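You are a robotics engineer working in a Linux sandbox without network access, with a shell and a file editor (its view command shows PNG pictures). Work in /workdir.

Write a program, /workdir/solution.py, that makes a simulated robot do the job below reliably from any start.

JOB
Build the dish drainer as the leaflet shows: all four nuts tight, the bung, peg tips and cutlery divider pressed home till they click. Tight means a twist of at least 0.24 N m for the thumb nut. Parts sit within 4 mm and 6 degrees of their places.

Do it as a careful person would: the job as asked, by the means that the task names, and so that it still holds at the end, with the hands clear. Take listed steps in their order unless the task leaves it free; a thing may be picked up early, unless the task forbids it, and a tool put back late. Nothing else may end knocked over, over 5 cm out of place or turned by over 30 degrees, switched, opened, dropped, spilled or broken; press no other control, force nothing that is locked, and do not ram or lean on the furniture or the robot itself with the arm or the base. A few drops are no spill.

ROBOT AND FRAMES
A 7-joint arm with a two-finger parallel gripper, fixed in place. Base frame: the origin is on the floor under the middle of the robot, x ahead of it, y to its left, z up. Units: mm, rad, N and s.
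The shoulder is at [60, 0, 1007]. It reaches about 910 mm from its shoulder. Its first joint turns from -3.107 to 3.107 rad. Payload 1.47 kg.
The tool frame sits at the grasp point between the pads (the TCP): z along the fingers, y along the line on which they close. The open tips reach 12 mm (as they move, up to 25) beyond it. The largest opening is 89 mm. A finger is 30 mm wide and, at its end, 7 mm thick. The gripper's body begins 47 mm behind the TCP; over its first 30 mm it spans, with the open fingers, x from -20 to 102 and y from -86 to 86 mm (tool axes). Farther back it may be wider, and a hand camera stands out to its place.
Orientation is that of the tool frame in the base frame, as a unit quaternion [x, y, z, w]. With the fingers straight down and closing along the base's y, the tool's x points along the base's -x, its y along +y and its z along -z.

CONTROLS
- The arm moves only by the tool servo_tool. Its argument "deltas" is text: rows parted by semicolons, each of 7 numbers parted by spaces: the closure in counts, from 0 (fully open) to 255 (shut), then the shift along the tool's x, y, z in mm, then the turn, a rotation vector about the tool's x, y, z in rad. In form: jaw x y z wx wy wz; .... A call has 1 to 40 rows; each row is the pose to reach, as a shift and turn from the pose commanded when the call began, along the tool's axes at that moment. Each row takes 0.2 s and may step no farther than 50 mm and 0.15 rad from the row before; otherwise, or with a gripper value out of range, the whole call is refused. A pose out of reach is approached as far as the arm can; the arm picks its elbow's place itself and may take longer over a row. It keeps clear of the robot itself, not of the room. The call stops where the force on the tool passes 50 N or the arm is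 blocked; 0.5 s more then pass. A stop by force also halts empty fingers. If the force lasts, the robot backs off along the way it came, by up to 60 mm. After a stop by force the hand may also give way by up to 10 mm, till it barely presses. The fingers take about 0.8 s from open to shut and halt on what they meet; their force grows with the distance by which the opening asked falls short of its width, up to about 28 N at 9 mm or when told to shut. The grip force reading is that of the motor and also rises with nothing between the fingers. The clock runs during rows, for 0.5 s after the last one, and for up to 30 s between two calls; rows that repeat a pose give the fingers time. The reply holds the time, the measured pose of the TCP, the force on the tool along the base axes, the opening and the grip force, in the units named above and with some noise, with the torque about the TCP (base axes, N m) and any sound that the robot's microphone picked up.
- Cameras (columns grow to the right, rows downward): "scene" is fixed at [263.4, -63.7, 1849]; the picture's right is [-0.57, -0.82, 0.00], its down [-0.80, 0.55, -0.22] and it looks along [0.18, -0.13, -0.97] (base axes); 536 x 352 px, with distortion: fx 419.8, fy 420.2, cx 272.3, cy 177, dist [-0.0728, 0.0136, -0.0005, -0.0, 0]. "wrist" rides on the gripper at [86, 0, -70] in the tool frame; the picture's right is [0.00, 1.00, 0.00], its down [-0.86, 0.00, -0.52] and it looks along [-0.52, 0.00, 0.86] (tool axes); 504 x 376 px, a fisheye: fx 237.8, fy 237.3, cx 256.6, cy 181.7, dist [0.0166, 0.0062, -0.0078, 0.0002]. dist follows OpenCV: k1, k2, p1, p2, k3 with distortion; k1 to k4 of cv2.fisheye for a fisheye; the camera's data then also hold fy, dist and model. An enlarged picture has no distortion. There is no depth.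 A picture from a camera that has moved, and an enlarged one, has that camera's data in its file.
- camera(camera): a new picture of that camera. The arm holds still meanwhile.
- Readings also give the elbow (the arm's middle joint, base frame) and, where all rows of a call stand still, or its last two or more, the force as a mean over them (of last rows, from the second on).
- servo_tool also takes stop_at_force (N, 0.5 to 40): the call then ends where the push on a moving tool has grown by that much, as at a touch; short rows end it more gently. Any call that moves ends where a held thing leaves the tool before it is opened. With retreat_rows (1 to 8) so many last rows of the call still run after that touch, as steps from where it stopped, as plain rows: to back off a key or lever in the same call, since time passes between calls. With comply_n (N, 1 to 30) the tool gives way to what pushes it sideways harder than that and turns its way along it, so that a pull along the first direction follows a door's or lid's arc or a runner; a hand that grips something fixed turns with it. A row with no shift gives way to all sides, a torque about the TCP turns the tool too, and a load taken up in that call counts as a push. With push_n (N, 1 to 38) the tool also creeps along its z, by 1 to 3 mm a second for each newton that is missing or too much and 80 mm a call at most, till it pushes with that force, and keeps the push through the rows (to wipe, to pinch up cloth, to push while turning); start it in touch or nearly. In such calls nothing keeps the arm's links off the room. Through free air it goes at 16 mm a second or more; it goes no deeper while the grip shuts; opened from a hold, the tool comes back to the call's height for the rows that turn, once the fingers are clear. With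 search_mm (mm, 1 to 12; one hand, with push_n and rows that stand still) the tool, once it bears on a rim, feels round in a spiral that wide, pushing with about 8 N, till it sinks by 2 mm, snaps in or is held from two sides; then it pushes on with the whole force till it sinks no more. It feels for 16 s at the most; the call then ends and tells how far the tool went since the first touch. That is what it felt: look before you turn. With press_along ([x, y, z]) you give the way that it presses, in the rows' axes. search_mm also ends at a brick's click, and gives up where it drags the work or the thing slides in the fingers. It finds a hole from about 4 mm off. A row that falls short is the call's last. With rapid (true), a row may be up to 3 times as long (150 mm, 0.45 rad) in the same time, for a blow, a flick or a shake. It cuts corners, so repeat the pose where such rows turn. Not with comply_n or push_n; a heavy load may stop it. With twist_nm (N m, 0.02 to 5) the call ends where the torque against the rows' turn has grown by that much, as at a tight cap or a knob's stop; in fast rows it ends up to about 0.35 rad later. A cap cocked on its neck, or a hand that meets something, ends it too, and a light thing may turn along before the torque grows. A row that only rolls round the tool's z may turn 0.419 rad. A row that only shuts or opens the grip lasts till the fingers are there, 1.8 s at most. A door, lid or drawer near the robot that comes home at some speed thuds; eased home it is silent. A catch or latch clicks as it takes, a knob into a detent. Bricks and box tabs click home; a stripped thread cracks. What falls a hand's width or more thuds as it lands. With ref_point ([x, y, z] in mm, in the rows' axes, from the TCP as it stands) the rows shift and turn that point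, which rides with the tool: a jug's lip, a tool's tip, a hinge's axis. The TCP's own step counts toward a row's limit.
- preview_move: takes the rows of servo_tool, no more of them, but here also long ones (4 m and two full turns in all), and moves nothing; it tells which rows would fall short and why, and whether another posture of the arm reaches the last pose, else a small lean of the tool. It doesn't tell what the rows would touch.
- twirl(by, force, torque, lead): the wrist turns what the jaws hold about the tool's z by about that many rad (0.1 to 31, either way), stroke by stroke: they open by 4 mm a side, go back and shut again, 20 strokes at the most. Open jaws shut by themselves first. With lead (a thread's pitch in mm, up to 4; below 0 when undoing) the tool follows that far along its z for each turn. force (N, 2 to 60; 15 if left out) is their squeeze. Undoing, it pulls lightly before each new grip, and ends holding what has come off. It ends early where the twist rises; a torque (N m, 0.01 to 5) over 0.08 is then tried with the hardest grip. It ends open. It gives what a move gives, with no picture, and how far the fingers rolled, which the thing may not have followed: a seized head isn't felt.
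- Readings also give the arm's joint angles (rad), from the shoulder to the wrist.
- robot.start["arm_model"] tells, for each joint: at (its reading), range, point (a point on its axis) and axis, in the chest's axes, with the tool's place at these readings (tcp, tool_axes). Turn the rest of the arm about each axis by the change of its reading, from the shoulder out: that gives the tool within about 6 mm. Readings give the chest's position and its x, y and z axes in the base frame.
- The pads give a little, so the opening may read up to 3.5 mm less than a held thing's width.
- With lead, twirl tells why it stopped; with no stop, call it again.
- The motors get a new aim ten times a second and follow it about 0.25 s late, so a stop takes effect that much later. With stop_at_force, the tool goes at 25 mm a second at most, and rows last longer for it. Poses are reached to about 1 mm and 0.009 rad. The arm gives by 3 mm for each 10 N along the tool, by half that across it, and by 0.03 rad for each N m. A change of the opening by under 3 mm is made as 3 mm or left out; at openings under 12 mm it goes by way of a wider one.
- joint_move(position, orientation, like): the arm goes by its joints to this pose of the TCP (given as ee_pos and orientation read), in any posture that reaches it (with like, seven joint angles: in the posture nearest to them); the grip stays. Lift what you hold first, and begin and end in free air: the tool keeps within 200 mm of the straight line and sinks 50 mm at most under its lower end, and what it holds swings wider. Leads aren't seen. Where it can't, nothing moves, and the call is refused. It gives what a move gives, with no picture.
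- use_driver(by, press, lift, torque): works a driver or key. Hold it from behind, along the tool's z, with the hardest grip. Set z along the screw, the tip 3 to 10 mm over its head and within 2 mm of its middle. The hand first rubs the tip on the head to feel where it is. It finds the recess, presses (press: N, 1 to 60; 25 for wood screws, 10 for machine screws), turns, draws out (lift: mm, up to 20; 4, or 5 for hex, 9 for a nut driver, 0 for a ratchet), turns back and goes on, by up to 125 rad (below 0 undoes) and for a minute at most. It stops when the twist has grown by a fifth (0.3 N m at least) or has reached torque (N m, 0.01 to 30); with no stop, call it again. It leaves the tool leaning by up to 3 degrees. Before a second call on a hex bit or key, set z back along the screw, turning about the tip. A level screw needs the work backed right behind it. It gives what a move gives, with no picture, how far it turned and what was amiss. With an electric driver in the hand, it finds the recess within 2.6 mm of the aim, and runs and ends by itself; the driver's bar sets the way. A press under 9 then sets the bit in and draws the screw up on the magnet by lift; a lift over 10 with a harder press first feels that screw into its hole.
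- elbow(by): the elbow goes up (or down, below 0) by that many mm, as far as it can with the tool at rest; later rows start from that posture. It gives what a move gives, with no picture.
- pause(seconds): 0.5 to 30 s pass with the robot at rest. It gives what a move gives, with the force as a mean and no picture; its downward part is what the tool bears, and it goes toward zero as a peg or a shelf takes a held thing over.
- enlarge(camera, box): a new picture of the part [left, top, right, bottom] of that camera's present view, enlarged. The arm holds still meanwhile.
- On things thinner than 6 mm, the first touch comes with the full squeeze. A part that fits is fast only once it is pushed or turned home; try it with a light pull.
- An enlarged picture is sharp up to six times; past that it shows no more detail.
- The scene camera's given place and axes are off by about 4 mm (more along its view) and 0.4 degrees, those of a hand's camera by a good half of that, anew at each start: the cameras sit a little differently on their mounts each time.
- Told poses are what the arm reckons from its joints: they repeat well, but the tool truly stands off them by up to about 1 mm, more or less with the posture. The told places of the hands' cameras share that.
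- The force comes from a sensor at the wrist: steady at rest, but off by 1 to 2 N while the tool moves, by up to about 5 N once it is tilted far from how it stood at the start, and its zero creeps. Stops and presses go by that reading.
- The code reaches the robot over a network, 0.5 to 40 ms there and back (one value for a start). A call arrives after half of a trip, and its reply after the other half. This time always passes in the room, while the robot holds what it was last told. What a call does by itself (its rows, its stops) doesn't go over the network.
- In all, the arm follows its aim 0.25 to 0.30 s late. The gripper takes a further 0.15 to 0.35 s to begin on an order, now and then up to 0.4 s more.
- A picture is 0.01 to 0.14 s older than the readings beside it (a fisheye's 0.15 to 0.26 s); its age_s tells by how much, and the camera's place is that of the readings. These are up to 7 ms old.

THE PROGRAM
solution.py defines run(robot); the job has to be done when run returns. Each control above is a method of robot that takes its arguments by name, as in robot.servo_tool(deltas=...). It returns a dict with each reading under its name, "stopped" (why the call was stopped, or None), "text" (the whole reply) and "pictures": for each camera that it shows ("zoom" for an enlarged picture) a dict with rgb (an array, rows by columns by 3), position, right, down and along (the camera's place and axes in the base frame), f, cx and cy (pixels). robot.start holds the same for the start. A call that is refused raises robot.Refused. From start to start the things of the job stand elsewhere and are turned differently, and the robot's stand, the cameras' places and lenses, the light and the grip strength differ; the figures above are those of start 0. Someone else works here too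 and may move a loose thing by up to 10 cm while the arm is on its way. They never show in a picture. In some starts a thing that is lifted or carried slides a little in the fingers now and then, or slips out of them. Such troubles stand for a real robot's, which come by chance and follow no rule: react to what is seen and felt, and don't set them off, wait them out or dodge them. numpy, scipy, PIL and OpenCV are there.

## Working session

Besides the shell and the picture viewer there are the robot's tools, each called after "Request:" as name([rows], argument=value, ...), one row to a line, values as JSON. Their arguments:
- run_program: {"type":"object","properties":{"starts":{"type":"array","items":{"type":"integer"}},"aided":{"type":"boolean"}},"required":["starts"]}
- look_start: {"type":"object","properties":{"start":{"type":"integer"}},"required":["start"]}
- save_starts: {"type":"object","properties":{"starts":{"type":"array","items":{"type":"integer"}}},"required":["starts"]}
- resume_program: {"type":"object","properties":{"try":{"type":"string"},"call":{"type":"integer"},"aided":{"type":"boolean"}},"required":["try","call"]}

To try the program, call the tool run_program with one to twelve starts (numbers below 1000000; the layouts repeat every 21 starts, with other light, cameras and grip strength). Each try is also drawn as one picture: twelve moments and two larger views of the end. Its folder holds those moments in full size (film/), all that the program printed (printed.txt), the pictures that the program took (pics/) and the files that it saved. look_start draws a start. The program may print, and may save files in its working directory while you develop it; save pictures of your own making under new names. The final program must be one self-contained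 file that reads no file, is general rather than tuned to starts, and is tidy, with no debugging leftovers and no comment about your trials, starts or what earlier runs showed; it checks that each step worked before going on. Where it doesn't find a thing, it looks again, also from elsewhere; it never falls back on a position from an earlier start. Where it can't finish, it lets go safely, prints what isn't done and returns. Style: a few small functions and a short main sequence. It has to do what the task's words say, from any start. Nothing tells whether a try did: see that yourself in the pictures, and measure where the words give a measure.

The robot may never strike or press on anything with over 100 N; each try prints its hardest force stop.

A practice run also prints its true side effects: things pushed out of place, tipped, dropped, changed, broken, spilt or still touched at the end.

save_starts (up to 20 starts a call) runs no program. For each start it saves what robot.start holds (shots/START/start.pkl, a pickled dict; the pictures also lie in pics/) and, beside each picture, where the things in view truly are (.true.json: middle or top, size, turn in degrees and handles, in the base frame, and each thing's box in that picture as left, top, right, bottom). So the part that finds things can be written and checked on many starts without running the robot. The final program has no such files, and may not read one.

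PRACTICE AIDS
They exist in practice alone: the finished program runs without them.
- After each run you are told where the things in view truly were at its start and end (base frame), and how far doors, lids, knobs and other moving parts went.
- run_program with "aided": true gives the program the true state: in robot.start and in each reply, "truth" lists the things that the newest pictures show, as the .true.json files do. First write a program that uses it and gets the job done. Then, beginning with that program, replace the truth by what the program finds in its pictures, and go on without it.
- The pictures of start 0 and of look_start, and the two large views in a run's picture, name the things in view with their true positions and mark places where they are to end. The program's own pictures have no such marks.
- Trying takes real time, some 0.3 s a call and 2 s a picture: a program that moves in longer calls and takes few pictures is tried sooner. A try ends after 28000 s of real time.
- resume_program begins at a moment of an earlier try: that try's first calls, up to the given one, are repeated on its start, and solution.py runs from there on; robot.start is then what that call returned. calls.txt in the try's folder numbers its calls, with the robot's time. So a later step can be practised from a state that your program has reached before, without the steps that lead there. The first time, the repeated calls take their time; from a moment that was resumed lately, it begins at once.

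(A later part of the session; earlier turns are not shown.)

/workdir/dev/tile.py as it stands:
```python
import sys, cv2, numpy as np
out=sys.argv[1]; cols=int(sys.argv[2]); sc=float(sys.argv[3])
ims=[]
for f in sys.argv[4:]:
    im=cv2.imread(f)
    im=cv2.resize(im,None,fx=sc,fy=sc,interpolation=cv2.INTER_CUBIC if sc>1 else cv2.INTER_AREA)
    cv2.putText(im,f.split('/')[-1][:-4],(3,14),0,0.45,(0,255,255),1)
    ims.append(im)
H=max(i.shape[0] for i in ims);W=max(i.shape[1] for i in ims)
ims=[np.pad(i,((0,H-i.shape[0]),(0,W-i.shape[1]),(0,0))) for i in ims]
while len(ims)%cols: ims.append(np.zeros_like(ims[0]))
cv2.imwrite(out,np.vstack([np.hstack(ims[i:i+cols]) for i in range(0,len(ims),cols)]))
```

Request:
run_program(starts=[92,86,95,96,97,98,99,100,101,102,103,104])

```text
start 92: the program ran to its end; ended at 1206 s after 754 calls; force stops 0; side effects: none; picture: runs/046_start92/film.png
truly, at the start (base frame, mm): dish drainer base middle [459.0, -183.0, 761.0], turned -89.0 degrees; bamboo rail middle [422.0, 5.0, 749.0], turned 0.0 degrees; bamboo rail middle [531.0, 55.0, 749.0], turned -175.0 degrees; plate hoop middle [416.0, -448.0, 795.0], turned -92.0 degrees; plate hoop middle [414.0, -484.0, 795.0], turned -92.0 degrees; plate hoop middle [413.0, -520.0, 795.0], turned -92.0 degrees; plate hoop middle [411.0, -551.0, 795.0], turned -92.0 degrees; plate hoop middle [410.0, -592.0, 795.0], turned -92.0 degrees; glass peg middle [515.0, -462.0, 801.0], turned -92.0 degrees; glass peg middle [513.0, -522.0, 801.0], turned -92.0 degrees; glass peg middle [510.0, -582.0, 801.0], turned -92.0 degrees; cutlery cup middle [473.0, 187.0, 790.0], turned 100.0 degrees; drain bung middle [239.0, -481.0, 753.0], turned -88.0 degrees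; thumb nut middle [259.0, -314.0, 748.0], turned -94.0 degrees; thumb nut middle [294.0, 73.0, 748.0], turned 115.0 degrees; thumb nut middle [237.0, -234.0, 748.0], turned 104.0 degrees
truly, at the end (base frame, mm): dish drainer base middle [458.0, -182.0, 761.0], turned -89.0 degrees; bamboo rail middle [380.0, -184.0, 762.0], turned -89.0 degrees; bamboo rail middle [470.0, -182.0, 762.0], turned 91.0 degrees; plate hoop middle [425.0, -149.0, 804.0], turned -89.0 degrees; plate hoop middle [424.0, -111.0, 804.0], turned -89.0 degrees; plate hoop middle [425.0, -186.0, 804.0], turned -89.0 degrees; plate hoop middle [427.0, -257.0, 804.0], turned -89.0 degrees; plate hoop middle [427.0, -219.0, 804.0], turned -89.0 degrees; glass peg middle [531.0, -62.0, 810.0], turned -44.0 degrees; glass peg middle [532.0, -134.0, 810.0], turned -74.0 degrees; glass peg middle [533.0, -206.0, 810.0], turned -104.0 degrees; cutlery cup middle [534.0, -287.0, 803.0], turned 12.0 degrees; drain bung middle [425.0, -201.0, 767.0], turned -42.0 degrees; thumb nut middle [472.0, -302.0, 779.0], turned -129.0 degrees; thumb nut middle [377.0, -64.0, 779.0], turned 79.0 degrees; thumb nut middle [467.0, -62.0, 779.0], turned 129.0 degrees
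trying again: the nut did not go in

start 86: the program ran to its end; ended at 1112 s after 704 calls; force stops 0; side effects: none; picture: runs/046_start86/film.png
truly, at the start (base frame, mm): dish drainer base middle [530.0, -153.0, 761.0], turned -86.0 degrees; bamboo rail middle [523.0, 65.0, 749.0], turned 179.0 degrees; bamboo rail middle [529.0, 131.0, 749.0], turned 3.0 degrees; plate hoop middle [482.0, -431.0, 795.0], turned -84.0 degrees; plate hoop middle [486.0, -466.0, 795.0], turned -84.0 degrees; plate hoop middle [490.0, -502.0, 795.0], turned -84.0 degrees; plate hoop middle [493.0, -533.0, 795.0], turned -84.0 degrees; plate hoop middle [497.0, -574.0, 795.0], turned -84.0 degrees; glass peg middle [583.0, -430.0, 801.0], turned -84.0 degrees; glass peg middle [589.0, -489.0, 801.0], turned -84.0 degrees; glass peg middle [595.0, -549.0, 801.0], turned -84.0 degrees; cutlery cup middle [505.0, 305.0, 790.0], turned -157.0 degrees; drain bung middle [373.0, -148.0, 753.0], turned -84.0 degrees; thumb nut middle [314.0, 155.0, 748.0], turned -136.0 degrees; thumb nut middle [365.0, -434.0, 748.0], turned -35.0 degrees; thumb nut middle [359.0, -265.0, 748.0], turned 164.0 degrees
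truly, at the end (base frame, mm): dish drainer base middle [530.0, -154.0, 761.0], turned -86.0 degrees; bamboo rail middle [542.0, -152.0, 762.0], turned 94.0 degrees; bamboo rail middle [452.0, -159.0, 762.0], turned -86.0 degrees; plate hoop middle [494.0, -119.0, 804.0], turned -86.0 degrees; plate hoop middle [492.0, -84.0, 804.0], turned -86.0 degrees; plate hoop middle [496.0, -158.0, 804.0], turned -86.0 degrees; plate hoop middle [499.0, -193.0, 804.0], turned -86.0 degrees; plate hoop middle [502.0, -225.0, 804.0], turned 94.0 degrees; glass peg middle [596.0, -31.0, 810.0], turned -26.0 degrees; glass peg middle [601.0, -102.0, 810.0], turned -86.0 degrees; glass peg middle [607.0, -174.0, 810.0], turned -101.0 degrees; cutlery cup middle [611.0, -254.0, 803.0], turned 131.0 degrees; drain bung middle [498.0, -174.0, 767.0], turned -94.0 degrees; thumb nut middle [444.0, -40.0, 779.0], turned 178.0 degrees; thumb nut middle [550.0, -273.0, 779.0], turned 112.0 degrees; thumb nut middle [533.0, -33.0, 779.0], turned -157.0 degrees
trying again: the rail did not go in

start 95: the program ran to its end; ended at 1100 s after 694 calls; force stops 0; side effects: none; picture: runs/046_start95/film.png
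truly, at the start (base frame, mm): dish drainer base middle [499.0, -117.0, 761.0], turned -90.0 degrees; bamboo rail middle [544.0, 107.0, 749.0], turned -178.0 degrees; bamboo rail middle [311.0, 274.0, 749.0], turned 92.0 degrees; plate hoop middle [451.0, -423.0, 795.0], turned -96.0 degrees; plate hoop middle [447.0, -459.0, 795.0], turned -96.0 degrees; plate hoop middle [444.0, -495.0, 795.0], turned -96.0 degrees; plate hoop middle [441.0, -526.0, 795.0], turned -96.0 degrees; plate hoop middle [437.0, -567.0, 795.0], turned -96.0 degrees; glass peg middle [549.0, -443.0, 801.0], turned -96.0 degrees; glass peg middle [544.0, -502.0, 801.0], turned -96.0 degrees; glass peg middle [538.0, -562.0, 801.0], turned -96.0 degrees; cutlery cup middle [416.0, 211.0, 790.0], turned -5.0 degrees; drain bung middle [329.0, -185.0, 753.0], turned 169.0 degrees; thumb nut middle [303.0, -45.0, 748.0], turned 43.0 degrees; thumb nut middle [314.0, -367.0, 748.0], turned 133.0 degrees; thumb nut middle [414.0, -313.0, 748.0], turned -122.0 degrees
truly, at the end (base frame, mm): dish drainer base middle [498.0, -117.0, 761.0], turned -90.0 degrees; bamboo rail middle [511.0, -117.0, 762.0], turned 90.0 degrees; bamboo rail middle [420.0, -117.0, 762.0], turned 90.0 degrees; plate hoop middle [466.0, -117.0, 804.0], turned -90.0 degrees; plate hoop middle [465.0, -82.0, 804.0], turned -89.0 degrees; plate hoop middle [466.0, -190.0, 804.0], turned -90.0 degrees; plate hoop middle [466.0, -153.0, 804.0], turned -90.0 degrees; plate hoop middle [465.0, -45.0, 804.0], turned -90.0 degrees; glass peg middle [572.0, 1.0, 810.0], turned -29.0 degrees; glass peg middle [573.0, -71.0, 810.0], turned -75.0 degrees; glass peg middle [573.0, -143.0, 810.0], turned -105.0 degrees; cutlery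 cup middle [574.0, -223.0, 803.0], turned -79.0 degrees; drain bung middle [465.0, -135.0, 767.0], turned -175.0 degrees; thumb nut middle [510.0, 3.0, 779.0], turned 53.0 degrees; thumb nut middle [421.0, -238.0, 779.0], turned 171.0 degrees; thumb nut middle [511.0, -237.0, 779.0], turned -113.0 degrees

start 96: the program ran to its end; ended at 1141 s after 719 calls; force stops 0; side effects: none; picture: runs/046_start96/film.png
truly, at the start (base frame, mm): dish drainer base middle [473.0, 411.0, 761.0], turned -53.0 degrees; bamboo rail middle [246.0, 495.0, 749.0], turned -143.0 degrees; bamboo rail middle [226.0, 629.0, 749.0], turned 56.0 degrees; plate hoop middle [597.0, 155.0, 795.0], turned -42.0 degrees; plate hoop middle [623.0, 131.0, 795.0], turned -42.0 degrees; plate hoop middle [650.0, 107.0, 795.0], turned -42.0 degrees; plate hoop middle [673.0, 86.0, 795.0], turned -42.0 degrees; plate hoop middle [703.0, 58.0, 795.0], turned -42.0 degrees; glass peg middle [671.0, 223.0, 801.0], turned -42.0 degrees; glass peg middle [716.0, 182.0, 801.0], turned -42.0 degrees; glass peg middle [760.0, 142.0, 801.0], turned -42.0 degrees; cutlery cup middle [20.0, 637.0, 790.0], turned 66.0 degrees; drain bung middle [503.0, 50.0, 753.0], turned -8.0 degrees; thumb nut middle [258.0, 363.0, 748.0], turned -63.0 degrees; thumb nut middle [470.0, 176.0, 748.0], turned 123.0 degrees; thumb nut middle [381.0, 229.0, 748.0], turned 155.0 degrees
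truly, at the end (base frame, mm): dish drainer base middle [473.0, 410.0, 761.0], turned -53.0 degrees; bamboo rail middle [482.0, 416.0, 762.0], turned -53.0 degrees; bamboo rail middle [410.0, 363.0, 762.0], turned 127.0 degrees; plate hoop middle [446.0, 390.0, 804.0], turned -53.0 degrees; plate hoop middle [425.0, 419.0, 804.0], turned -53.0 degrees; plate hoop middle [489.0, 332.0, 804.0], turned -53.0 degrees; plate hoop middle [468.0, 361.0, 804.0], turned -53.0 degrees; plate hoop middle [405.0, 446.0, 804.0], turned -53.0 degrees; glass peg middle [505.0, 491.0, 810.0], turned 22.0 degrees; glass peg middle [462.0, 549.0, 810.0], turned 23.0 degrees; glass peg middle [548.0, 434.0, 810.0], turned 22.0 degrees; cutlery cup middle [595.0, 370.0, 803.0], turned -32.0 degrees; drain bung middle [457.0, 376.0, 767.0], turned 59.0 degrees; thumb nut middle [410.0, 513.0, 779.0], turned -77.0 degrees; thumb nut middle [482.0, 267.0, 779.0], turned 107.0 degrees; thumb nut middle [554.0, 321.0, 779.0], turned 159.0 degrees

start 97: the program ran to its end; ended at 1095 s after 710 calls; force stops 0; side effects: none; picture: runs/046_start97/film.png
truly, at the start (base frame, mm): dish drainer base middle [466.0, 335.0, 761.0], turned -45.0 degrees; bamboo rail middle [317.0, 470.0, 749.0], turned 47.0 degrees; bamboo rail middle [230.0, 528.0, 749.0], turned 35.0 degrees; plate hoop middle [615.0, 109.0, 795.0], turned -52.0 degrees; plate hoop middle [638.0, 81.0, 795.0], turned -52.0 degrees; plate hoop middle [660.0, 52.0, 795.0], turned -52.0 degrees; plate hoop middle [679.0, 28.0, 795.0], turned -52.0 degrees; plate hoop middle [705.0, -4.0, 795.0], turned -52.0 degrees; glass peg middle [700.0, 163.0, 801.0], turned -52.0 degrees; glass peg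 middle [737.0, 116.0, 801.0], turned -52.0 degrees; glass peg middle [774.0, 69.0, 801.0], turned -52.0 degrees; cutlery cup middle [191.0, 629.0, 790.0], turned -149.0 degrees; drain bung middle [363.0, 121.0, 753.0], turned -159.0 degrees; thumb nut middle [536.0, 126.0, 748.0], turned -54.0 degrees; thumb nut middle [313.0, 166.0, 748.0], turned -66.0 degrees; thumb nut middle [305.0, 232.0, 748.0], turned 73.0 degrees
truly, at the end (base frame, mm): dish drainer base middle [466.0, 334.0, 761.0], turned -45.0 degrees; bamboo rail middle [474.0, 342.0, 762.0], turned -45.0 degrees; bamboo rail middle [411.0, 279.0, 762.0], turned -45.0 degrees; plate hoop middle [442.0, 311.0, 804.0], turned -45.0 degrees; plate hoop middle [417.0, 336.0, 804.0], turned -45.0 degrees; plate hoop middle [493.0, 260.0, 804.0], turned -45.0 degrees; plate hoop middle [468.0, 286.0, 804.0], turned -44.0 degrees; plate hoop middle [391.0, 361.0, 804.0], turned -45.0 degrees; glass peg middle [435.0, 470.0, 810.0], turned 15.0 degrees; glass peg middle [486.0, 419.0, 810.0], turned -30.0 degrees; glass peg middle [537.0, 369.0, 810.0], turned -60.0 degrees; cutlery cup middle [593.0, 312.0, 803.0], turned 136.0 degrees; drain bung middle [455.0, 298.0, 767.0], turned -144.0 degrees; thumb nut middle [496.0, 194.0, 779.0], turned -168.0 degrees; thumb nut middle [326.0, 363.0, 779.0], turned -58.0 degrees; thumb nut middle [389.0, 427.0, 779.0], turned 65.0 degrees

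start 98: the program ran to its end; ended at 1142 s after 725 calls; force stops 0; side effects: none; picture: runs/046_start98/film.png
truly, at the start (base frame, mm): dish drainer base middle [457.0, 316.0, 761.0], turned -45.0 degrees; bamboo rail middle [262.0, 384.0, 749.0], turned -134.0 degrees; bamboo rail middle [60.0, 590.0, 749.0], turned 124.0 degrees; plate hoop middle [645.0, 91.0, 795.0], turned -53.0 degrees; plate hoop middle [667.0, 62.0, 795.0], turned -53.0 degrees; plate hoop middle [689.0, 34.0, 795.0], turned -53.0 degrees; plate hoop middle [708.0, 9.0, 795.0], turned -53.0 degrees; plate hoop middle [732.0, -23.0, 795.0], turned -53.0 degrees; glass peg middle [730.0, 144.0, 801.0], turned -53.0 degrees; glass peg middle [767.0, 96.0, 801.0], turned -53.0 degrees; glass peg middle [803.0, 49.0, 801.0], turned -53.0 degrees; cutlery cup middle [376.0, 622.0, 790.0], turned 32.0 degrees; drain bung middle [636.0, 198.0, 753.0], turned -74.0 degrees; thumb nut middle [315.0, 215.0, 748.0], turned -37.0 degrees; thumb nut middle [513.0, 76.0, 748.0], turned 132.0 degrees; thumb nut middle [430.0, 35.0, 748.0], turned 29.0 degrees
truly, at the end (base frame, mm): dish drainer base middle [457.0, 316.0, 761.0], turned -45.0 degrees; bamboo rail middle [466.0, 325.0, 762.0], turned 135.0 degrees; bamboo rail middle [402.0, 261.0, 762.0], turned -45.0 degrees; plate hoop middle [434.0, 292.0, 804.0], turned -45.0 degrees; plate hoop middle [408.0, 318.0, 804.0], turned -45.0 degrees; plate hoop middle [483.0, 244.0, 804.0], turned -45.0 degrees; plate hoop middle [458.0, 269.0, 804.0], turned -45.0 degrees; plate hoop middle [385.0, 343.0, 804.0], turned -45.0 degrees; glass peg middle [427.0, 452.0, 810.0], turned 15.0 degrees; glass peg middle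 [477.0, 401.0, 810.0], turned 0.0 degrees; glass peg middle [528.0, 350.0, 810.0], turned -16.0 degrees; cutlery cup middle [586.0, 294.0, 803.0], turned -28.0 degrees; drain bung middle [446.0, 280.0, 767.0], turned -119.0 degrees; thumb nut middle [381.0, 409.0, 779.0], turned -43.0 degrees; thumb nut middle [486.0, 176.0, 779.0], turned 100.0 degrees; thumb nut middle [317.0, 346.0, 779.0], turned 70.0 degrees

start 99: the program ran to its end; ended at 1116 s after 716 calls; force stops 0; side effects: none; picture: runs/046_start99/film.png
truly, at the start (base frame, mm): dish drainer base middle [540.0, -102.0, 761.0], turned -83.0 degrees; bamboo rail middle [421.0, 99.0, 749.0], turned 0.0 degrees; bamboo rail middle [519.0, 158.0, 749.0], turned -6.0 degrees; plate hoop middle [502.0, -340.0, 795.0], turned -94.0 degrees; plate hoop middle [500.0, -376.0, 795.0], turned -94.0 degrees; plate hoop middle [498.0, -412.0, 795.0], turned -94.0 degrees; plate hoop middle [496.0, -443.0, 795.0], turned -94.0 degrees; plate hoop middle [493.0, -484.0, 795.0], turned -94.0 degrees; glass peg middle [602.0, -356.0, 801.0], turned -94.0 degrees; glass peg middle [598.0, -416.0, 801.0], turned -94.0 degrees; glass peg middle [594.0, -476.0, 801.0], turned -94.0 degrees; cutlery cup middle [597.0, 325.0, 790.0], turned -132.0 degrees; drain bung middle [309.0, -414.0, 753.0], turned 22.0 degrees; thumb nut middle [361.0, 265.0, 748.0], turned -12.0 degrees; thumb nut middle [373.0, -92.0, 748.0], turned 160.0 degrees; thumb nut middle [345.0, -227.0, 748.0], turned 176.0 degrees
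truly, at the end (base frame, mm): dish drainer base middle [540.0, -102.0, 761.0], turned -83.0 degrees; bamboo rail middle [463.0, -112.0, 762.0], turned -83.0 degrees; bamboo rail middle [551.0, -101.0, 762.0], turned -83.0 degrees; plate hoop middle [507.0, -106.0, 804.0], turned -83.0 degrees; plate hoop middle [502.0, -71.0, 804.0], turned -83.0 degrees; plate hoop middle [516.0, -176.0, 804.0], turned -83.0 degrees; plate hoop middle [511.0, -142.0, 804.0], turned -83.0 degrees; plate hoop middle [498.0, -35.0, 804.0], turned -83.0 degrees; glass peg middle [608.0, -48.0, 810.0], turned -98.0 degrees; glass peg middle [600.0, 23.0, 810.0], turned -22.0 degrees; glass peg middle [617.0, -119.0, 810.0], turned -82.0 degrees; cutlery cup middle [628.0, -199.0, 803.0], turned 144.0 degrees; drain bung middle [509.0, -124.0, 767.0], turned 74.0 degrees; thumb nut middle [477.0, -231.0, 779.0], turned -90.0 degrees; thumb nut middle [448.0, 7.0, 779.0], turned 175.0 degrees; thumb nut middle [566.0, -220.0, 779.0], turned -167.0 degrees

start 100: the program ran to its end; ended at 1202 s after 774 calls; force stops 0; side effects: none; picture: runs/046_start100/film.png
truly, at the start (base frame, mm): dish drainer base middle [478.0, 366.0, 761.0], turned -45.0 degrees; bamboo rail middle [274.0, 502.0, 749.0], turned 50.0 degrees; bamboo rail middle [137.0, 707.0, 749.0], turned 144.0 degrees; plate hoop middle [597.0, 141.0, 795.0], turned -45.0 degrees; plate hoop middle [623.0, 115.0, 795.0], turned -45.0 degrees; plate hoop middle [648.0, 90.0, 795.0], turned -45.0 degrees; plate hoop middle [670.0, 67.0, 795.0], turned -45.0 degrees; plate hoop middle [699.0, 39.0, 795.0], turned -45.0 degrees; glass peg middle [675.0, 204.0, 801.0], turned -45.0 degrees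; glass peg middle [717.0, 162.0, 801.0], turned -45.0 degrees; glass peg middle [759.0, 119.0, 801.0], turned -45.0 degrees; cutlery cup middle [380.0, 739.0, 790.0], turned 114.0 degrees; drain bung middle [575.0, 6.0, 753.0], turned -129.0 degrees; thumb nut middle [355.0, 216.0, 748.0], turned -168.0 degrees; thumb nut middle [233.0, 374.0, 748.0], turned -41.0 degrees; thumb nut middle [470.0, 142.0, 748.0], turned -169.0 degrees
truly, at the end (base frame, mm): dish drainer base middle [477.0, 365.0, 761.0], turned -45.0 degrees; bamboo rail middle [486.0, 374.0, 762.0], turned -45.0 degrees; bamboo rail middle [422.0, 311.0, 762.0], turned 135.0 degrees; plate hoop middle [454.0, 343.0, 804.0], turned -45.0 degrees; plate hoop middle [429.0, 368.0, 804.0], turned -45.0 degrees; plate hoop middle [505.0, 291.0, 804.0], turned -46.0 degrees; plate hoop middle [479.0, 317.0, 804.0], turned -45.0 degrees; plate hoop middle [403.0, 394.0, 804.0], turned -45.0 degrees; glass peg middle [498.0, 451.0, 810.0], turned 29.0 degrees; glass peg middle [448.0, 502.0, 810.0], turned 29.0 degrees; glass peg middle [549.0, 400.0, 810.0], turned -15.0 degrees; cutlery cup middle [605.0, 343.0, 803.0], turned 130.0 degrees; drain bung middle [466.0, 329.0, 767.0], turned 50.0 degrees; thumb nut middle [570.0, 288.0, 779.0], turned -173.0 degrees; thumb nut middle [402.0, 459.0, 779.0], turned -64.0 degrees; thumb nut middle [338.0, 396.0, 779.0], turned -143.0 degrees
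trying again: the rail did not go in

start 101: the program ran to its end; ended at 374 s after 204 calls; force stops 0; side effects: none; picture: runs/046_start101/film.png
truly, at the start (base frame, mm): dish drainer base middle [454.0, -186.0, 761.0], turned -89.0 degrees; bamboo rail middle [422.0, 5.0, 749.0], turned 0.0 degrees; bamboo rail middle [381.0, 95.0, 749.0], turned 3.0 degrees; plate hoop middle [384.0, -495.0, 795.0], turned -88.0 degrees; plate hoop middle [385.0, -531.0, 795.0], turned -88.0 degrees; plate hoop middle [387.0, -567.0, 795.0], turned -88.0 degrees; plate hoop middle [388.0, -598.0, 795.0], turned -88.0 degrees; plate hoop middle [390.0, -639.0, 795.0], turned -88.0 degrees; glass peg middle [484.0, -500.0, 801.0], turned -88.0 degrees; glass peg middle [487.0, -560.0, 801.0], turned -88.0 degrees; glass peg middle [489.0, -620.0, 801.0], turned -88.0 degrees; cutlery cup middle [537.0, 180.0, 790.0], turned -70.0 degrees; drain bung middle [237.0, -687.0, 753.0], turned -8.0 degrees; thumb nut middle [250.0, -97.0, 748.0], turned -95.0 degrees; thumb nut middle [247.0, -256.0, 748.0], turned 44.0 degrees; thumb nut middle [262.0, -149.0, 748.0], turned 78.0 degrees
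truly, at the end (base frame, mm): dish drainer base middle [454.0, -186.0, 761.0], turned -89.0 degrees; bamboo rail middle [422.0, 5.0, 749.0], turned 0.0 degrees; bamboo rail middle [381.0, 95.0, 749.0], turned 3.0 degrees; plate hoop middle [384.0, -495.0, 795.0], turned -88.0 degrees; plate hoop middle [385.0, -531.0, 795.0], turned -88.0 degrees; plate hoop middle [387.0, -567.0, 795.0], turned -88.0 degrees; plate hoop middle [388.0, -598.0, 795.0], turned -88.0 degrees; plate hoop middle [390.0, -639.0, 795.0], turned -88.0 degrees; glass peg middle [484.0, -500.0, 801.0], turned -88.0 degrees; glass peg middle [487.0, -560.0, 801.0], turned -88.0 degrees; glass peg middle [489.0, -620.0, 801.0], turned -88.0 degrees; cutlery cup middle [537.0, 180.0, 790.0], turned -70.0 degrees; drain bung middle [237.0, -687.0, 753.0], turned -8.0 degrees; thumb nut middle [250.0, -97.0, 748.0], turned -95.0 degrees; thumb nut middle [247.0, -256.0, 748.0], turned 44.0 degrees; thumb nut middle [262.0, -149.0, 748.0], turned 78.0 degrees
looking again: the views of the base do not agree
looking again: the views of the base do not agree
looking again: the views of the base do not agree
stopped: the table could not be surveyed; not done: bung, rail, rail, nut, nut, nut, nut, hoop, hoop, hoop, hoop, hoop, peg, peg, peg, tip, tip, tip, cup, divider

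start 102: the program ran to its end; ended at 1134 s after 761 calls; force stops 0; side effects: none; picture: runs/046_start102/film.png
truly, at the start (base frame, mm): dish drainer base middle [546.0, 94.0, 761.0], turned 91.0 degrees; bamboo rail middle [496.0, 296.0, 749.0], turned 6.0 degrees; bamboo rail middle [698.0, 394.0, 749.0], turned -6.0 degrees; plate hoop middle [608.0, -175.0, 795.0], turned -106.0 degrees; plate hoop middle [598.0, -210.0, 795.0], turned -106.0 degrees; plate hoop middle [588.0, -245.0, 795.0], turned -106.0 degrees; plate hoop middle [580.0, -275.0, 795.0], turned -106.0 degrees; plate hoop middle [569.0, -314.0, 795.0], turned -106.0 degrees; glass peg middle [701.0, -211.0, 801.0], turned -106.0 degrees; glass peg middle [685.0, -269.0, 801.0], turned -106.0 degrees; glass peg middle [669.0, -327.0, 801.0], turned -106.0 degrees; cutlery cup middle [347.0, 547.0, 790.0], turned -93.0 degrees; drain bung middle [321.0, -297.0, 753.0], turned -147.0 degrees; thumb nut middle [385.0, 179.0, 748.0], turned -125.0 degrees; thumb nut middle [507.0, 395.0, 748.0], turned 133.0 degrees; thumb nut middle [345.0, 28.0, 748.0], turned -95.0 degrees
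truly, at the end (base frame, mm): dish drainer base middle [545.0, 93.0, 761.0], turned 91.0 degrees; bamboo rail middle [533.0, 92.0, 762.0], turned 91.0 degrees; bamboo rail middle [623.0, 95.0, 762.0], turned 91.0 degrees; plate hoop middle [579.0, 93.0, 804.0], turned -89.0 degrees; plate hoop middle [579.0, 58.0, 804.0], turned -89.0 degrees; plate hoop middle [576.0, 165.0, 804.0], turned -88.0 degrees; plate hoop middle [578.0, 130.0, 804.0], turned -88.0 degrees; plate hoop middle [580.0, 22.0, 804.0], turned -89.0 degrees; glass peg middle [469.0, 117.0, 810.0], turned -55.0 degrees; glass peg middle [473.0, -27.0, 810.0], turned -28.0 degrees; glass peg middle [471.0, 45.0, 810.0], turned -31.0 degrees; cutlery cup middle [469.0, 197.0, 803.0], turned -106.0 degrees; drain bung middle [578.0, 112.0, 767.0], turned -85.0 degrees; thumb nut middle [531.0, 213.0, 779.0], turned -114.0 degrees; thumb nut middle [621.0, 215.0, 779.0], turned 97.0 degrees; thumb nut middle [536.0, -27.0, 779.0], turned -102.0 degrees
trying again: the nut did not go in

start 103: the program ran to its end; ended at 1186 s after 766 calls; force stops 0; side effects: none; picture: runs/046_start103/film.png
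truly, at the start (base frame, mm): dish drainer base middle [487.0, -31.0, 761.0], turned -90.0 degrees; bamboo rail middle [557.0, 182.0, 749.0], turned -4.0 degrees; bamboo rail middle [532.0, 277.0, 749.0], turned -11.0 degrees; plate hoop middle [609.0, -333.0, 795.0], turned -114.0 degrees; plate hoop middle [594.0, -366.0, 795.0], turned -114.0 degrees; plate hoop middle [579.0, -399.0, 795.0], turned -114.0 degrees; plate hoop middle [566.0, -427.0, 795.0], turned -114.0 degrees; plate hoop middle [549.0, -464.0, 795.0], turned -114.0 degrees; glass peg middle [696.0, -383.0, 801.0], turned -114.0 degrees; glass peg middle [671.0, -438.0, 801.0], turned -114.0 degrees; glass peg middle [646.0, -493.0, 801.0], turned -114.0 degrees; cutlery cup middle [488.0, 383.0, 790.0], turned 124.0 degrees; drain bung middle [666.0, -195.0, 753.0], turned -156.0 degrees; thumb nut middle [677.0, 82.0, 748.0], turned -5.0 degrees; thumb nut middle [307.0, -109.0, 748.0], turned -10.0 degrees; thumb nut middle [424.0, -275.0, 748.0], turned 109.0 degrees
truly, at the end (base frame, mm): dish drainer base middle [486.0, -32.0, 761.0], turned -90.0 degrees; bamboo rail middle [498.0, -32.0, 762.0], turned -90.0 degrees; bamboo rail middle [408.0, -32.0, 762.0], turned -90.0 degrees; plate hoop middle [453.0, -32.0, 804.0], turned -90.0 degrees; plate hoop middle [453.0, 4.0, 804.0], turned -90.0 degrees; plate hoop middle [454.0, -104.0, 804.0], turned -90.0 degrees; plate hoop middle [453.0, -68.0, 804.0], turned -90.0 degrees; plate hoop middle [454.0, 40.0, 804.0], turned -90.0 degrees; glass peg middle [561.0, 86.0, 810.0], turned -60.0 degrees; glass peg middle [561.0, 13.0, 810.0], turned -75.0 degrees; glass peg middle [560.0, -59.0, 810.0], turned -75.0 degrees; cutlery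 cup middle [560.0, -139.0, 803.0], turned 19.0 degrees; drain bung middle [453.0, -50.0, 767.0], turned -126.0 degrees; thumb nut middle [498.0, 88.0, 779.0], turned -149.0 degrees; thumb nut middle [408.0, 88.0, 779.0], turned 27.0 degrees; thumb nut middle [498.0, -152.0, 779.0], turned 117.0 degrees
trying again: the rail is not as it was
trying again: no tip is to be seen
trying again: no tip is to be seen

start 104: the program ran to its end; ended at 1134 s after 735 calls; force stops 0; side effects: none; picture: runs/046_start104/film.png
truly, at the start (base frame, mm): dish drainer base middle [473.0, -45.0, 761.0], turned -90.0 degrees; bamboo rail middle [488.0, 161.0, 749.0], turned 1.0 degrees; bamboo rail middle [505.0, 266.0, 749.0], turned -1.0 degrees; plate hoop middle [456.0, -329.0, 795.0], turned -91.0 degrees; plate hoop middle [455.0, -365.0, 795.0], turned -91.0 degrees; plate hoop middle [455.0, -401.0, 795.0], turned -91.0 degrees; plate hoop middle [454.0, -432.0, 795.0], turned -91.0 degrees; plate hoop middle [453.0, -472.0, 795.0], turned -91.0 degrees; glass peg middle [556.0, -340.0, 801.0], turned -91.0 degrees; glass peg middle [555.0, -400.0, 801.0], turned -91.0 degrees; glass peg middle [553.0, -460.0, 801.0], turned -91.0 degrees; cutlery cup middle [471.0, 346.0, 790.0], turned 164.0 degrees; drain bung middle [309.0, -94.0, 753.0], turned 101.0 degrees; thumb nut middle [306.0, -18.0, 748.0], turned -97.0 degrees; thumb nut middle [320.0, -244.0, 748.0], turned 147.0 degrees; thumb nut middle [434.0, -246.0, 748.0], turned 33.0 degrees
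truly, at the end (base frame, mm): dish drainer base middle [473.0, -45.0, 761.0], turned -90.0 degrees; bamboo rail middle [485.0, -45.0, 762.0], turned -90.0 degrees; bamboo rail middle [395.0, -45.0, 762.0], turned 90.0 degrees; plate hoop middle [440.0, -45.0, 804.0], turned -90.0 degrees; plate hoop middle [440.0, -9.0, 804.0], turned -90.0 degrees; plate hoop middle [440.0, -117.0, 804.0], turned -90.0 degrees; plate hoop middle [440.0, -81.0, 804.0], turned -90.0 degrees; plate hoop middle [440.0, 27.0, 804.0], turned -90.0 degrees; glass peg middle [548.0, -71.0, 810.0], turned -105.0 degrees; glass peg middle [547.0, 73.0, 810.0], turned -15.0 degrees; glass peg middle [548.0, 0.0, 810.0], turned -91.0 degrees; cutlery cup middle [548.0, -151.0, 803.0], turned 70.0 degrees; drain bung middle [440.0, -63.0, 767.0], turned 101.0 degrees; thumb nut middle [485.0, 75.0, 779.0], turned -87.0 degrees; thumb nut middle [395.0, 75.0, 779.0], turned -130.0 degrees; thumb nut middle [394.0, -165.0, 779.0], turned -94.0 degrees
trying again: the nut did not go in
trying again: the hoop has moved in the fingers
```

```bash
cd /workdir; grep -n -E "fit calibrate|PRINT|CAL" runs/046_start101/out.txt | cut -c1-150; echo; n=$(grep -n "fit calibrate" runs/046_start101/out.txt | head -1 | cut -d: -f1); sed -n "$((n-4)),$((n+16))p" runs/046_start101/out.txt | cut -c1-210; cat src/d_spot.py
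```

```text
43:[56 104]    fit calibrate BASE [31] 0.77 at [ 449.66 -186.74  748.03] d [-3.22 -5.73 11.03] [ 0.15  0.02 -0.1 ] 0.1s
46:[59 108]    fit calibrate BASE [32] 0.80 at [ 455.33 -189.81  747.95] d [ 2.45 -8.8  10.95] [ 0.04  0.15 -0.17] 0.1s
49:[62 113]    fit calibrate BASE [33] 0.55 at [ 461.52 -189.02  741.41] d [ 8.64 -8.02  4.41] [-0.43 -0.31 -0.39] 0.1s
52:[65 118]    fit calibrate BASE [34] 0.78 at [ 452.49 -181.    747.93] d [-0.39  0.01 10.93] [-0.02 -0.19 -0.15] 0.1s
53:[65 118] PRINT looking again: the views of the base do not agree
95:[120 224]    fit calibrate BASE [65] 0.77 at [ 449.71 -186.49  747.76] d [-3.39 -5.31 10.76] [ 0.14  0.05 -0.13] 0.1s
99:[124 229]    fit calibrate BASE [66] 0.79 at [ 455.33 -189.88  747.98] d [ 2.23 -8.7  10.98] [ 0.    0.14 -0.2 ] 0.1s
102:[127 234]    fit calibrate BASE [67] 0.55 at [ 461.64 -189.85  740.72] d [ 8.54 -8.67  3.72] [-0.36 -0.26 -0.36] 0.2s
105:[130 238]    fit calibrate BASE [68] 0.78 at [ 452.59 -181.22  747.89] d [-0.51 -0.04 10.89] [-0.02 -0.2  -0.22] 0.1s
106:[130 238] PRINT looking again: the views of the base do not agree
155:[192 353]    fit calibrate BASE [99] 0.77 at [ 449.81 -186.87  748.13] d [-2.98 -5.86 11.13] [ 0.15  0.05 -0.08] 0.1s
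158:[195 358]    fit calibrate BASE [100] 0.78 at [ 455.42 -189.72  747.8 ] d [ 2.63 -8.71 10.8 ] [-0.03  0.14 -0.14] 0.1s
162:[199 363]    fit calibrate BASE [101] 0.57 at [ 461.43 -189.42  741.37] d [ 8.64 -8.41  4.37] [-0.45 -0.36 -0.4 ] 0.1s
166:[203 368]    fit calibrate BASE [102] 0.78 at [ 452.21 -181.33  748.17] d [-0.59 -0.32 11.17] [-0.04 -0.22 -0.18] 0.1s
167:[203 368] PRINT looking again: the views of the base do not agree
168:[203 368] PRINT stopped: the table could not be surveyed; not done: bung, rail, rail, nut, nut, nut, nut, hoop, hoop, hoop, hoop, hoop, peg, peg, 

[52 82]    pause {'seconds': 0.5} > 65.9 310.0 1046.0 F 0.1 -0.4 -0.1 T 0.01 w 89.0 J0.8,-0.8,0.5,2.4,0.4,1.4,-0.4
[53 82]    stock gone [] lack [] [15, 16, 17, 18, 19, 20, 21, 22, 23, 24, 25, 26, 27, 28, 29, 30] 11.0s
[54 103]    servo 37 255 -486 429 112 0.0959 -0.0677 -1.9  > 486.0 -171.1 887.2 F 0.0 -0.2 -0.1 T -0.01 w 0.0 J-0.8,0.1,0.5,2.2,-0.0,0.9,2.5
[55 104]    pause {'seconds': 0.5} > 485.9 -170.8 887.3 F 0.0 -0.1 0.0 T 0.0 w 0.0 J-0.8,0.1,0.5,2.2,-0.0,0.9,2.5
[56 104]    fit calibrate BASE [31] 0.77 at [ 449.66 -186.74  748.03] d [-3.22 -5.73 11.03] [ 0.15  0.02 -0.1 ] 0.1s
[57 107]    servo 14 255 35.9 35.1 0.115 0.0005 -0.0004 -1.6  > 441.0 -148.1 887.1 F 0.1 -0.4 0.2 T 0.0 w 0.0 J-0.9,-0.1,0.5,2.4,0.1,0.8,0.8
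[58 108]    pause {'seconds': 0.5} > 441.1 -148.2 887.1 F 0.1 -0.3 0.0 T 0.0 w 0.0 J-0.9,-0.1,0.5,2.4,0.1,0.8,0.8
[59 108]    fit calibrate BASE [32] 0.80 at [ 455.33 -189.81  747.95] d [ 2.45 -8.8  10.95] [ 0.04  0.15 -0.17] 0.1s
[60 112]    servo 14 255 36 34.9 0.006 -0.0005 -0.0008 -1.6  > 420.1 -193.4 887.1 F -0.1 -0.4 0.0 T 0.0 w 0.0 J-0.8,-0.1,0.3,2.4,0.0,0.8,-0.9
[61 113]    pause {'seconds': 0.5} > 420.0 -193.4 887.1 F -0.1 -0.4 0.0 T 0.0 w 0.0 J-0.8,-0.1,0.3,2.4,0.0,0.8,-0.9
[62 113]    fit calibrate BASE [33] 0.55 at [ 461.52 -189.02  741.41] d [ 8.64 -8.02  4.41] [-0.43 -0.31 -0.39] 0.1s
[63 117]    servo 14 255 36.1 35 0.03 -0 0 -1.6  > 466.2 -213.1 887.6 F -0.2 -0.3 -0.1 T 0.0 w 0.0 J-0.8,0.1,0.3,2.2,-0.0,0.9,-2.4
[64 118]    pause {'seconds': 0.5} > 466.0 -213.1 887.6 F -0.2 -0.3 0.0 T 0.0 w 0.0 J-0.8,0.1,0.3,2.2,-0.0,0.9,-2.4
[65 118]    fit calibrate BASE [34] 0.78 at [ 452.49 -181.    747.93] d [-0.39  0.01 10.93] [-0.02 -0.19 -0.15] 0.1s
[65 118] PRINT looking again: the views of the base do not agree
[66 123]    servo 25 0 -108 -163 -230 -0.712 0.0995 2.79  > 358.5 -376.1 1116.9 F 0.8 0.4 1.0 T -0.06 w 89.0 J-1.2,-0.4,0.3,2.2,0.2,0.8,-0.1
[67 124]    pause {'seconds': 0.5} > 358.5 -376.0 1116.7 F 0.7 0.3 0.9 T -0.06 w 89.0 J-1.2,-0.4,0.3,2.2,0.2,0.8,-0.1
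[69 127]    servo 9 0 -98.6 -309 -54.1 0.335 -0.0007 -0.613  > 530.8 -95.1 1116.9 F 1.8 0.4 1.0 T -0.06 w 89.0 J-0.9,-0.4,0.6,2.2,0.4,0.9,-0.3
[70 128]    pause {'seconds': 0.5} > 530.8 -95.5 1116.8 F 1.7 0.3 1.0 T -0.06 w 89.0 J-0.9,-0.4,0.6,2.2,0.4,0.9,-0.3
[72 131]    servo 10 0 -99 -309 -54.3 0.336 -0.0004 -0.614  > 480.9 230.3 1117.4 F 2.3 0.3 0.6 T 0.06 w 89.0 J-0.5,-0.6,0.8,2.1,0.6,1.0,-0.4
[73 132]    elbow {'by': 200} > 481.0 230.1 1116.4 F 2.2 0.5 0.5 T 0.05 w 89.0 J-0.1,-0.4,0.5,2.2,0.3,0.9,-0.3 out of reach, approached as far as the arm can: row 1
# ---------------------------------------------------------------- spotting things by their colours

# Log brightness, redness and greenness against the table's own.
PALETTE = {"table": (-0.1, 0.05, 0), "black": (-1.0, 0.5, 0), "amber": (-0.35, 1.75, 0.36), "white": (0.5, 0.58, 0.02),
           "bamboo": (0.14, 1.1, 0.09), "brown": (-0.46, 1.23, 0.05), "teal": (-0.45, -0.4, 0.42)}
CELL = 4.0
# Poses of a thing that only its edges tell apart.
LOOKALIKES = {BASE: [SAME, turn(z=np.pi)], RAIL: [shift(x) for x in (-36, 0, 36)],
              HOOP: [turn(x=0.05 * k) for k in range(-3, 4)], DIVIDER: [turn(z=0.2 * k) for k in range(-3, 5)]}


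def tones_of(view):
    """For each pixel, the number of its colour in the palette; one more for shade, -1 where the view is covered."""
    logs = np.log(cv2.GaussianBlur(view.rgb.astype(np.float32), (0, 0), 0.8) + 4)
    blue = np.where(logs.mean(2) > 3, logs[..., 2] - logs[..., 0], -1)
    relative = logs - np.median(logs[blue > np.percentile(blue, 92)], axis=0)
    colours = relative @ np.array([(1 / 3, 1 / 3, 1 / 3), (1, 0, -1), (-0.5, 1, -0.5)]).T
    tones = np.argmin([np.linalg.norm((colours - tone) * (0.6, 1, 2), axis=2) for tone in PALETTE.values()], axis=0)
    tones = tones.astype(np.int16)
    light = (40 * logs.mean(2)).astype(np.uint8)
    shaded = (tones == list(PALETTE).index("black")) & (light > cv2.medianBlur(light, 51) - 16.0)
    tones[shaded] = len(PALETTE)
    for solid, at in view.covers:
        cv2.fillConvexPoly(tones, cv2.convexHull(view.project(apply(at, solid.cloud())).astype(np.int32)), -1)
    rows, cols = np.indices(tones.shape)
    tones[np.hypot(cols - view.centre[0], rows - view.centre[1]) > view.size[0] / 2 - 6] = -1
    return tones


class Survey:
    """The colours that some views show over a square of the table, height by height."""

    def __init__(self, views, middle, radius):
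        self.views, self.tones, self.layers = views, [tones_of(view) for view in views], {}
        line = np.arange(-radius, radius + 1, CELL)
        self.cells = np.stack(np.broadcast_arrays(line[None], line[:, None], 0.0), -1) + middle
        self.bare = cv2.erode(np.uint8(self.layer("table", 0) > 0.6), np.ones((4, 4), np.uint8))
        self.table = self.bare.copy()
        if self.bare.any():
            cv2.fillConvexPoly(self.table, cv2.convexHull(cv2.findNonZero(self.bare)), 1)

    def edge(self):
        """The corners of the table, from the large patches of its colour."""
        labels, stats = cv2.connectedComponentsWithStats(self.bare)[1:3]
        areas = stats[1:, cv2.CC_STAT_AREA]
        large = np.isin(labels, 1 + np.flatnonzero(areas > areas.max() / 10))
        return cv2.convexHull(self.cells[large][:, :2].astype(np.float32))

    def layer(self, tone, z):
        """The share of the views that show this colour at this height; steep views count most."""
        if (tone, z) not in self.layers:
            points = self.cells + z * UP
            seen = np.array([cv2.remap(tones, view.project(points).astype(np.float32), None, cv2.INTER_NEAREST,
                                       borderValue=-1) for view, tones in zip(self.views, self.tones)])
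            weights = np.array([unit(view.eye - points)[..., 2] ** 6 for view in self.views]) * (seen >= 0)
            share = (weights * (seen == list(PALETTE).index(tone))).sum(0) / (weights.sum(0) + 1e-3)
            self.layers[tone, z] = share.astype(np.float32)
        return self.layers[tone, z]

    def scores(self, marks, yaw):
        total = 0
        for tone, points, weight in marks:
            cells = np.round(apply(turn(z=yaw), points)[:, 1::-1] / CELL).astype(int)
            half = np.abs(cells).max()
            kernel = np.zeros((2 * half + 1, 2 * half + 1), np.float32)
            np.add.at(kernel, tuple((cells + half).T), weight / len(cells))
            total += cv2.filter2D(self.layer(tone, points[0, 2]), -1, kernel, borderType=cv2.BORDER_CONSTANT)
        return total

    def peaks(self, kind, count, yaws):
        """The poses that suit a kind's marks best, with their scores."""
        maps = np.array([cv2.GaussianBlur(self.scores(kind.marks, yaw), (0, 0), 0.7) for yaw in yaws])
        best, found = maps.max(0) * self.table, []
        while len(found) < count and best.max() > 0.3:
            row, col = np.unravel_index(best.argmax(), best.shape)
            pose = shift(*self.cells[row, col]) @ turn(z=yaws[maps[:, row, col].argmax()])
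            found.append((best[row, col], pose))
            extent = np.abs(kind.shape.cloud[:, :2]).max(0)
            best[(np.abs(apply(inv(pose), self.cells)[..., :2]) < extent * 1.5).all(-1)] = 0
        return found

    def patches(self, kind):
        """The middles of all patches of a kind's colour."""
        share = np.max([self.layer(kind.tone, z) for z in np.arange(8, kind.top + 20, 12)], axis=0) * self.table
        solid = cv2.erode(np.uint8(share > 0.7), np.ones((2, 2), np.uint8))
        middles = cv2.connectedComponentsWithStats(solid)[3][1:]
        return [shift(*self.cells[0, 0]) @ shift(*CELL * middle) for middle in middles]

    def find(self, kind, count=1, yaws=None):
        """Poses at which both the colours and the edges suit a kind, the best first."""
        if yaws is None:
            yaws = np.arange(0, kind.period, 0.075) if kind.shape.cloud[:, 0].max() > 50 else [0.0]
        found = []
        for colour, pose in self.peaks(kind, count + 2, yaws):
            views = sorted(self.views, key=lambda view: -view.shows(apply(pose, kind.shape.cloud[::5])).mean()
                           * view.scale(pose[:3, 3]))[:2]
            spread = (10, 10, 0, 0, 0, 0.1 * bool(kind.period))
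            score, pose = max((fit(views, kind.shape, pose @ other, spread, 10)
                               for other in LOOKALIKES.get(kind, [SAME])), key=first)
            if score > 0.25 and score + colour > 0.85 and all(apart(pose, other) > 10 for _, other in found):
                found.append((score + colour, pose))
        return [pose for _, pose in sorted(found, key=first, reverse=True)[:count]]
```

```bash
cd /workdir; python dev/tile.py /tmp/t.png 2 1.2 runs/046_start101/fits/03[1-4].jpg; grep -h "CAL level" runs/046*/out.txt | cut -c1-120; for d in runs/046_start*; do echo $d $(grep "fit calibrate" $d/out.txt | head -4 | sed -e 's/.*\] \(0\.[0-9]*\) at.*d \[\([^]]*\)\].*/\1 [\2]/' | tr -s ' '); done
```

```text
[67 120]    CAL level 739.7 [ 2.21 -2.67  0.4   0.04 -0.12 -0.1 ] leaflet [616.21 559.56]
[30 56]    CAL level 740.0 [ 1.26 -2.97 -6.06  0.06  0.02  0.  ] leaflet [720.29 114.87]
[28 52]    CAL level 739.9 [-0.75  0.37  0.88  0.05 -0.01  0.02] leaflet [725.1    4.89]
[28 56]    CAL level 739.7 [-2.08  0.71 -0.81 -0.05  0.03  0.04] leaflet [682.23 -79.11]
[31 61]    CAL level 740.2 [-1.41  0.14  3.01 -0.05 -0.02  0.02] leaflet [ 708.64 -139.14]
[70 128]    CAL level 740.1 [ 1.18  1.45 -1.29  0.01  0.06  0.02] leaflet [ 644.07 -300.51]
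[28 57]    CAL level 739.9 [-0.75  3.31 -0.1  -0.21 -0.18 -0.14] leaflet [ 719.34 -111.6 ]
[29 57]    CAL level 741.0 [-1.21  0.44 -3.91  0.14 -0.09 -0.04] leaflet [580.62 567.76]
[28 56]    CAL level 740.5 [-3.43  1.88  0.79  0.06 -0.04  0.01] leaflet [595.12 456.82]
[34 62]    CAL level 740.1 [ 0.06  0.59 -3.18  0.11  0.21  0.1 ] leaflet [655.77 370.01]
[28 57]    CAL level 739.7 [-1.84  2.43 -0.51  0.07 -0.41 -0.22] leaflet [709.12 -24.11]
runs/046_start100 0.80 [4.47 1.88 4.14] 0.85 [0.77 2.08 4.53] 0.83 [ 1.07 -2.28 4.75] 0.80 [ 5.07 -1.83 4.41]
runs/046_start101 0.77 [-3.22 -5.73 11.03] 0.80 [ 2.45 -8.8 10.95] 0.55 [ 8.64 -8.02 4.41] 0.78 [-0.39 0.01 10.93]
runs/046_start102 0.80 [ 8.41 2.72 -0.42] 0.80 [-0.29 3.21 -0.74] 0.78 [-0.44 -5.37 -0.55] 0.84 [ 8.2 -5.6 -0.78]
runs/046_start103 0.80 [-1.09 1.55 3.33] 0.85 [-0.59 0.44 3.5 ] 0.82 [0.8 1.2 3.67] 0.81 [-0.13 2.24 3.53]
runs/046_start104 0.78 [-3.16 4.24 1.54] 0.86 [-3.1 1.6 1.85] 0.81 [-0.13 1.65 1.52] 0.80 [-0.54 4.47 1.51]
runs/046_start86 0.80 [-4.96 0.76 5.89] 0.82 [-3.27 -2. 5.7 ] 0.81 [-0.16 -0.18 5.34] 0.80 [-2.45 2.45 5.71]
runs/046_start92 0.79 [-2.72 -3.24 1.02] 0.82 [-1.05 -1.81 1.57] 0.79 [-2.74 -0.44 1.26] 0.80 [-4.34 -1.66 1.21]
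runs/046_start95 0.80 [-7.93 3.55 0.91] 0.84 [-3.63 -0.06 0.96] 0.83 [0.01 4.48 0.91] 0.79 [-4.34 7.48 1.05]
runs/046_start96 0.76 [-2.85 4. 0.76] 0.80 [-3.12 0.13 0.62] 0.79 [ 0.18 -0.47 0.2 ] 0.78 [1.15 3.37 0.68]
runs/046_start97 0.78 [-8.55 -0.28 3.28] 0.85 [-3.39 -2.82 3.26] 0.79 [-1.06 2.39 3.21] 0.79 [-6.34 4.61 3.2 ]
runs/046_start98 0.80 [ 3.36 -0.24 0. ] 0.87 [ 0.68 -0.42 0.43] 0.80 [ 1.1 -3.24 0.25] 0.80 [ 3.51 -2.56 -0.06]
runs/046_start99 0.79 [-5.36 8.3 1.22] 0.81 [-4.19 2.5 1.01] 0.82 [1. 3.83 1.03] 0.79 [0.28 9.08 1.03]
```

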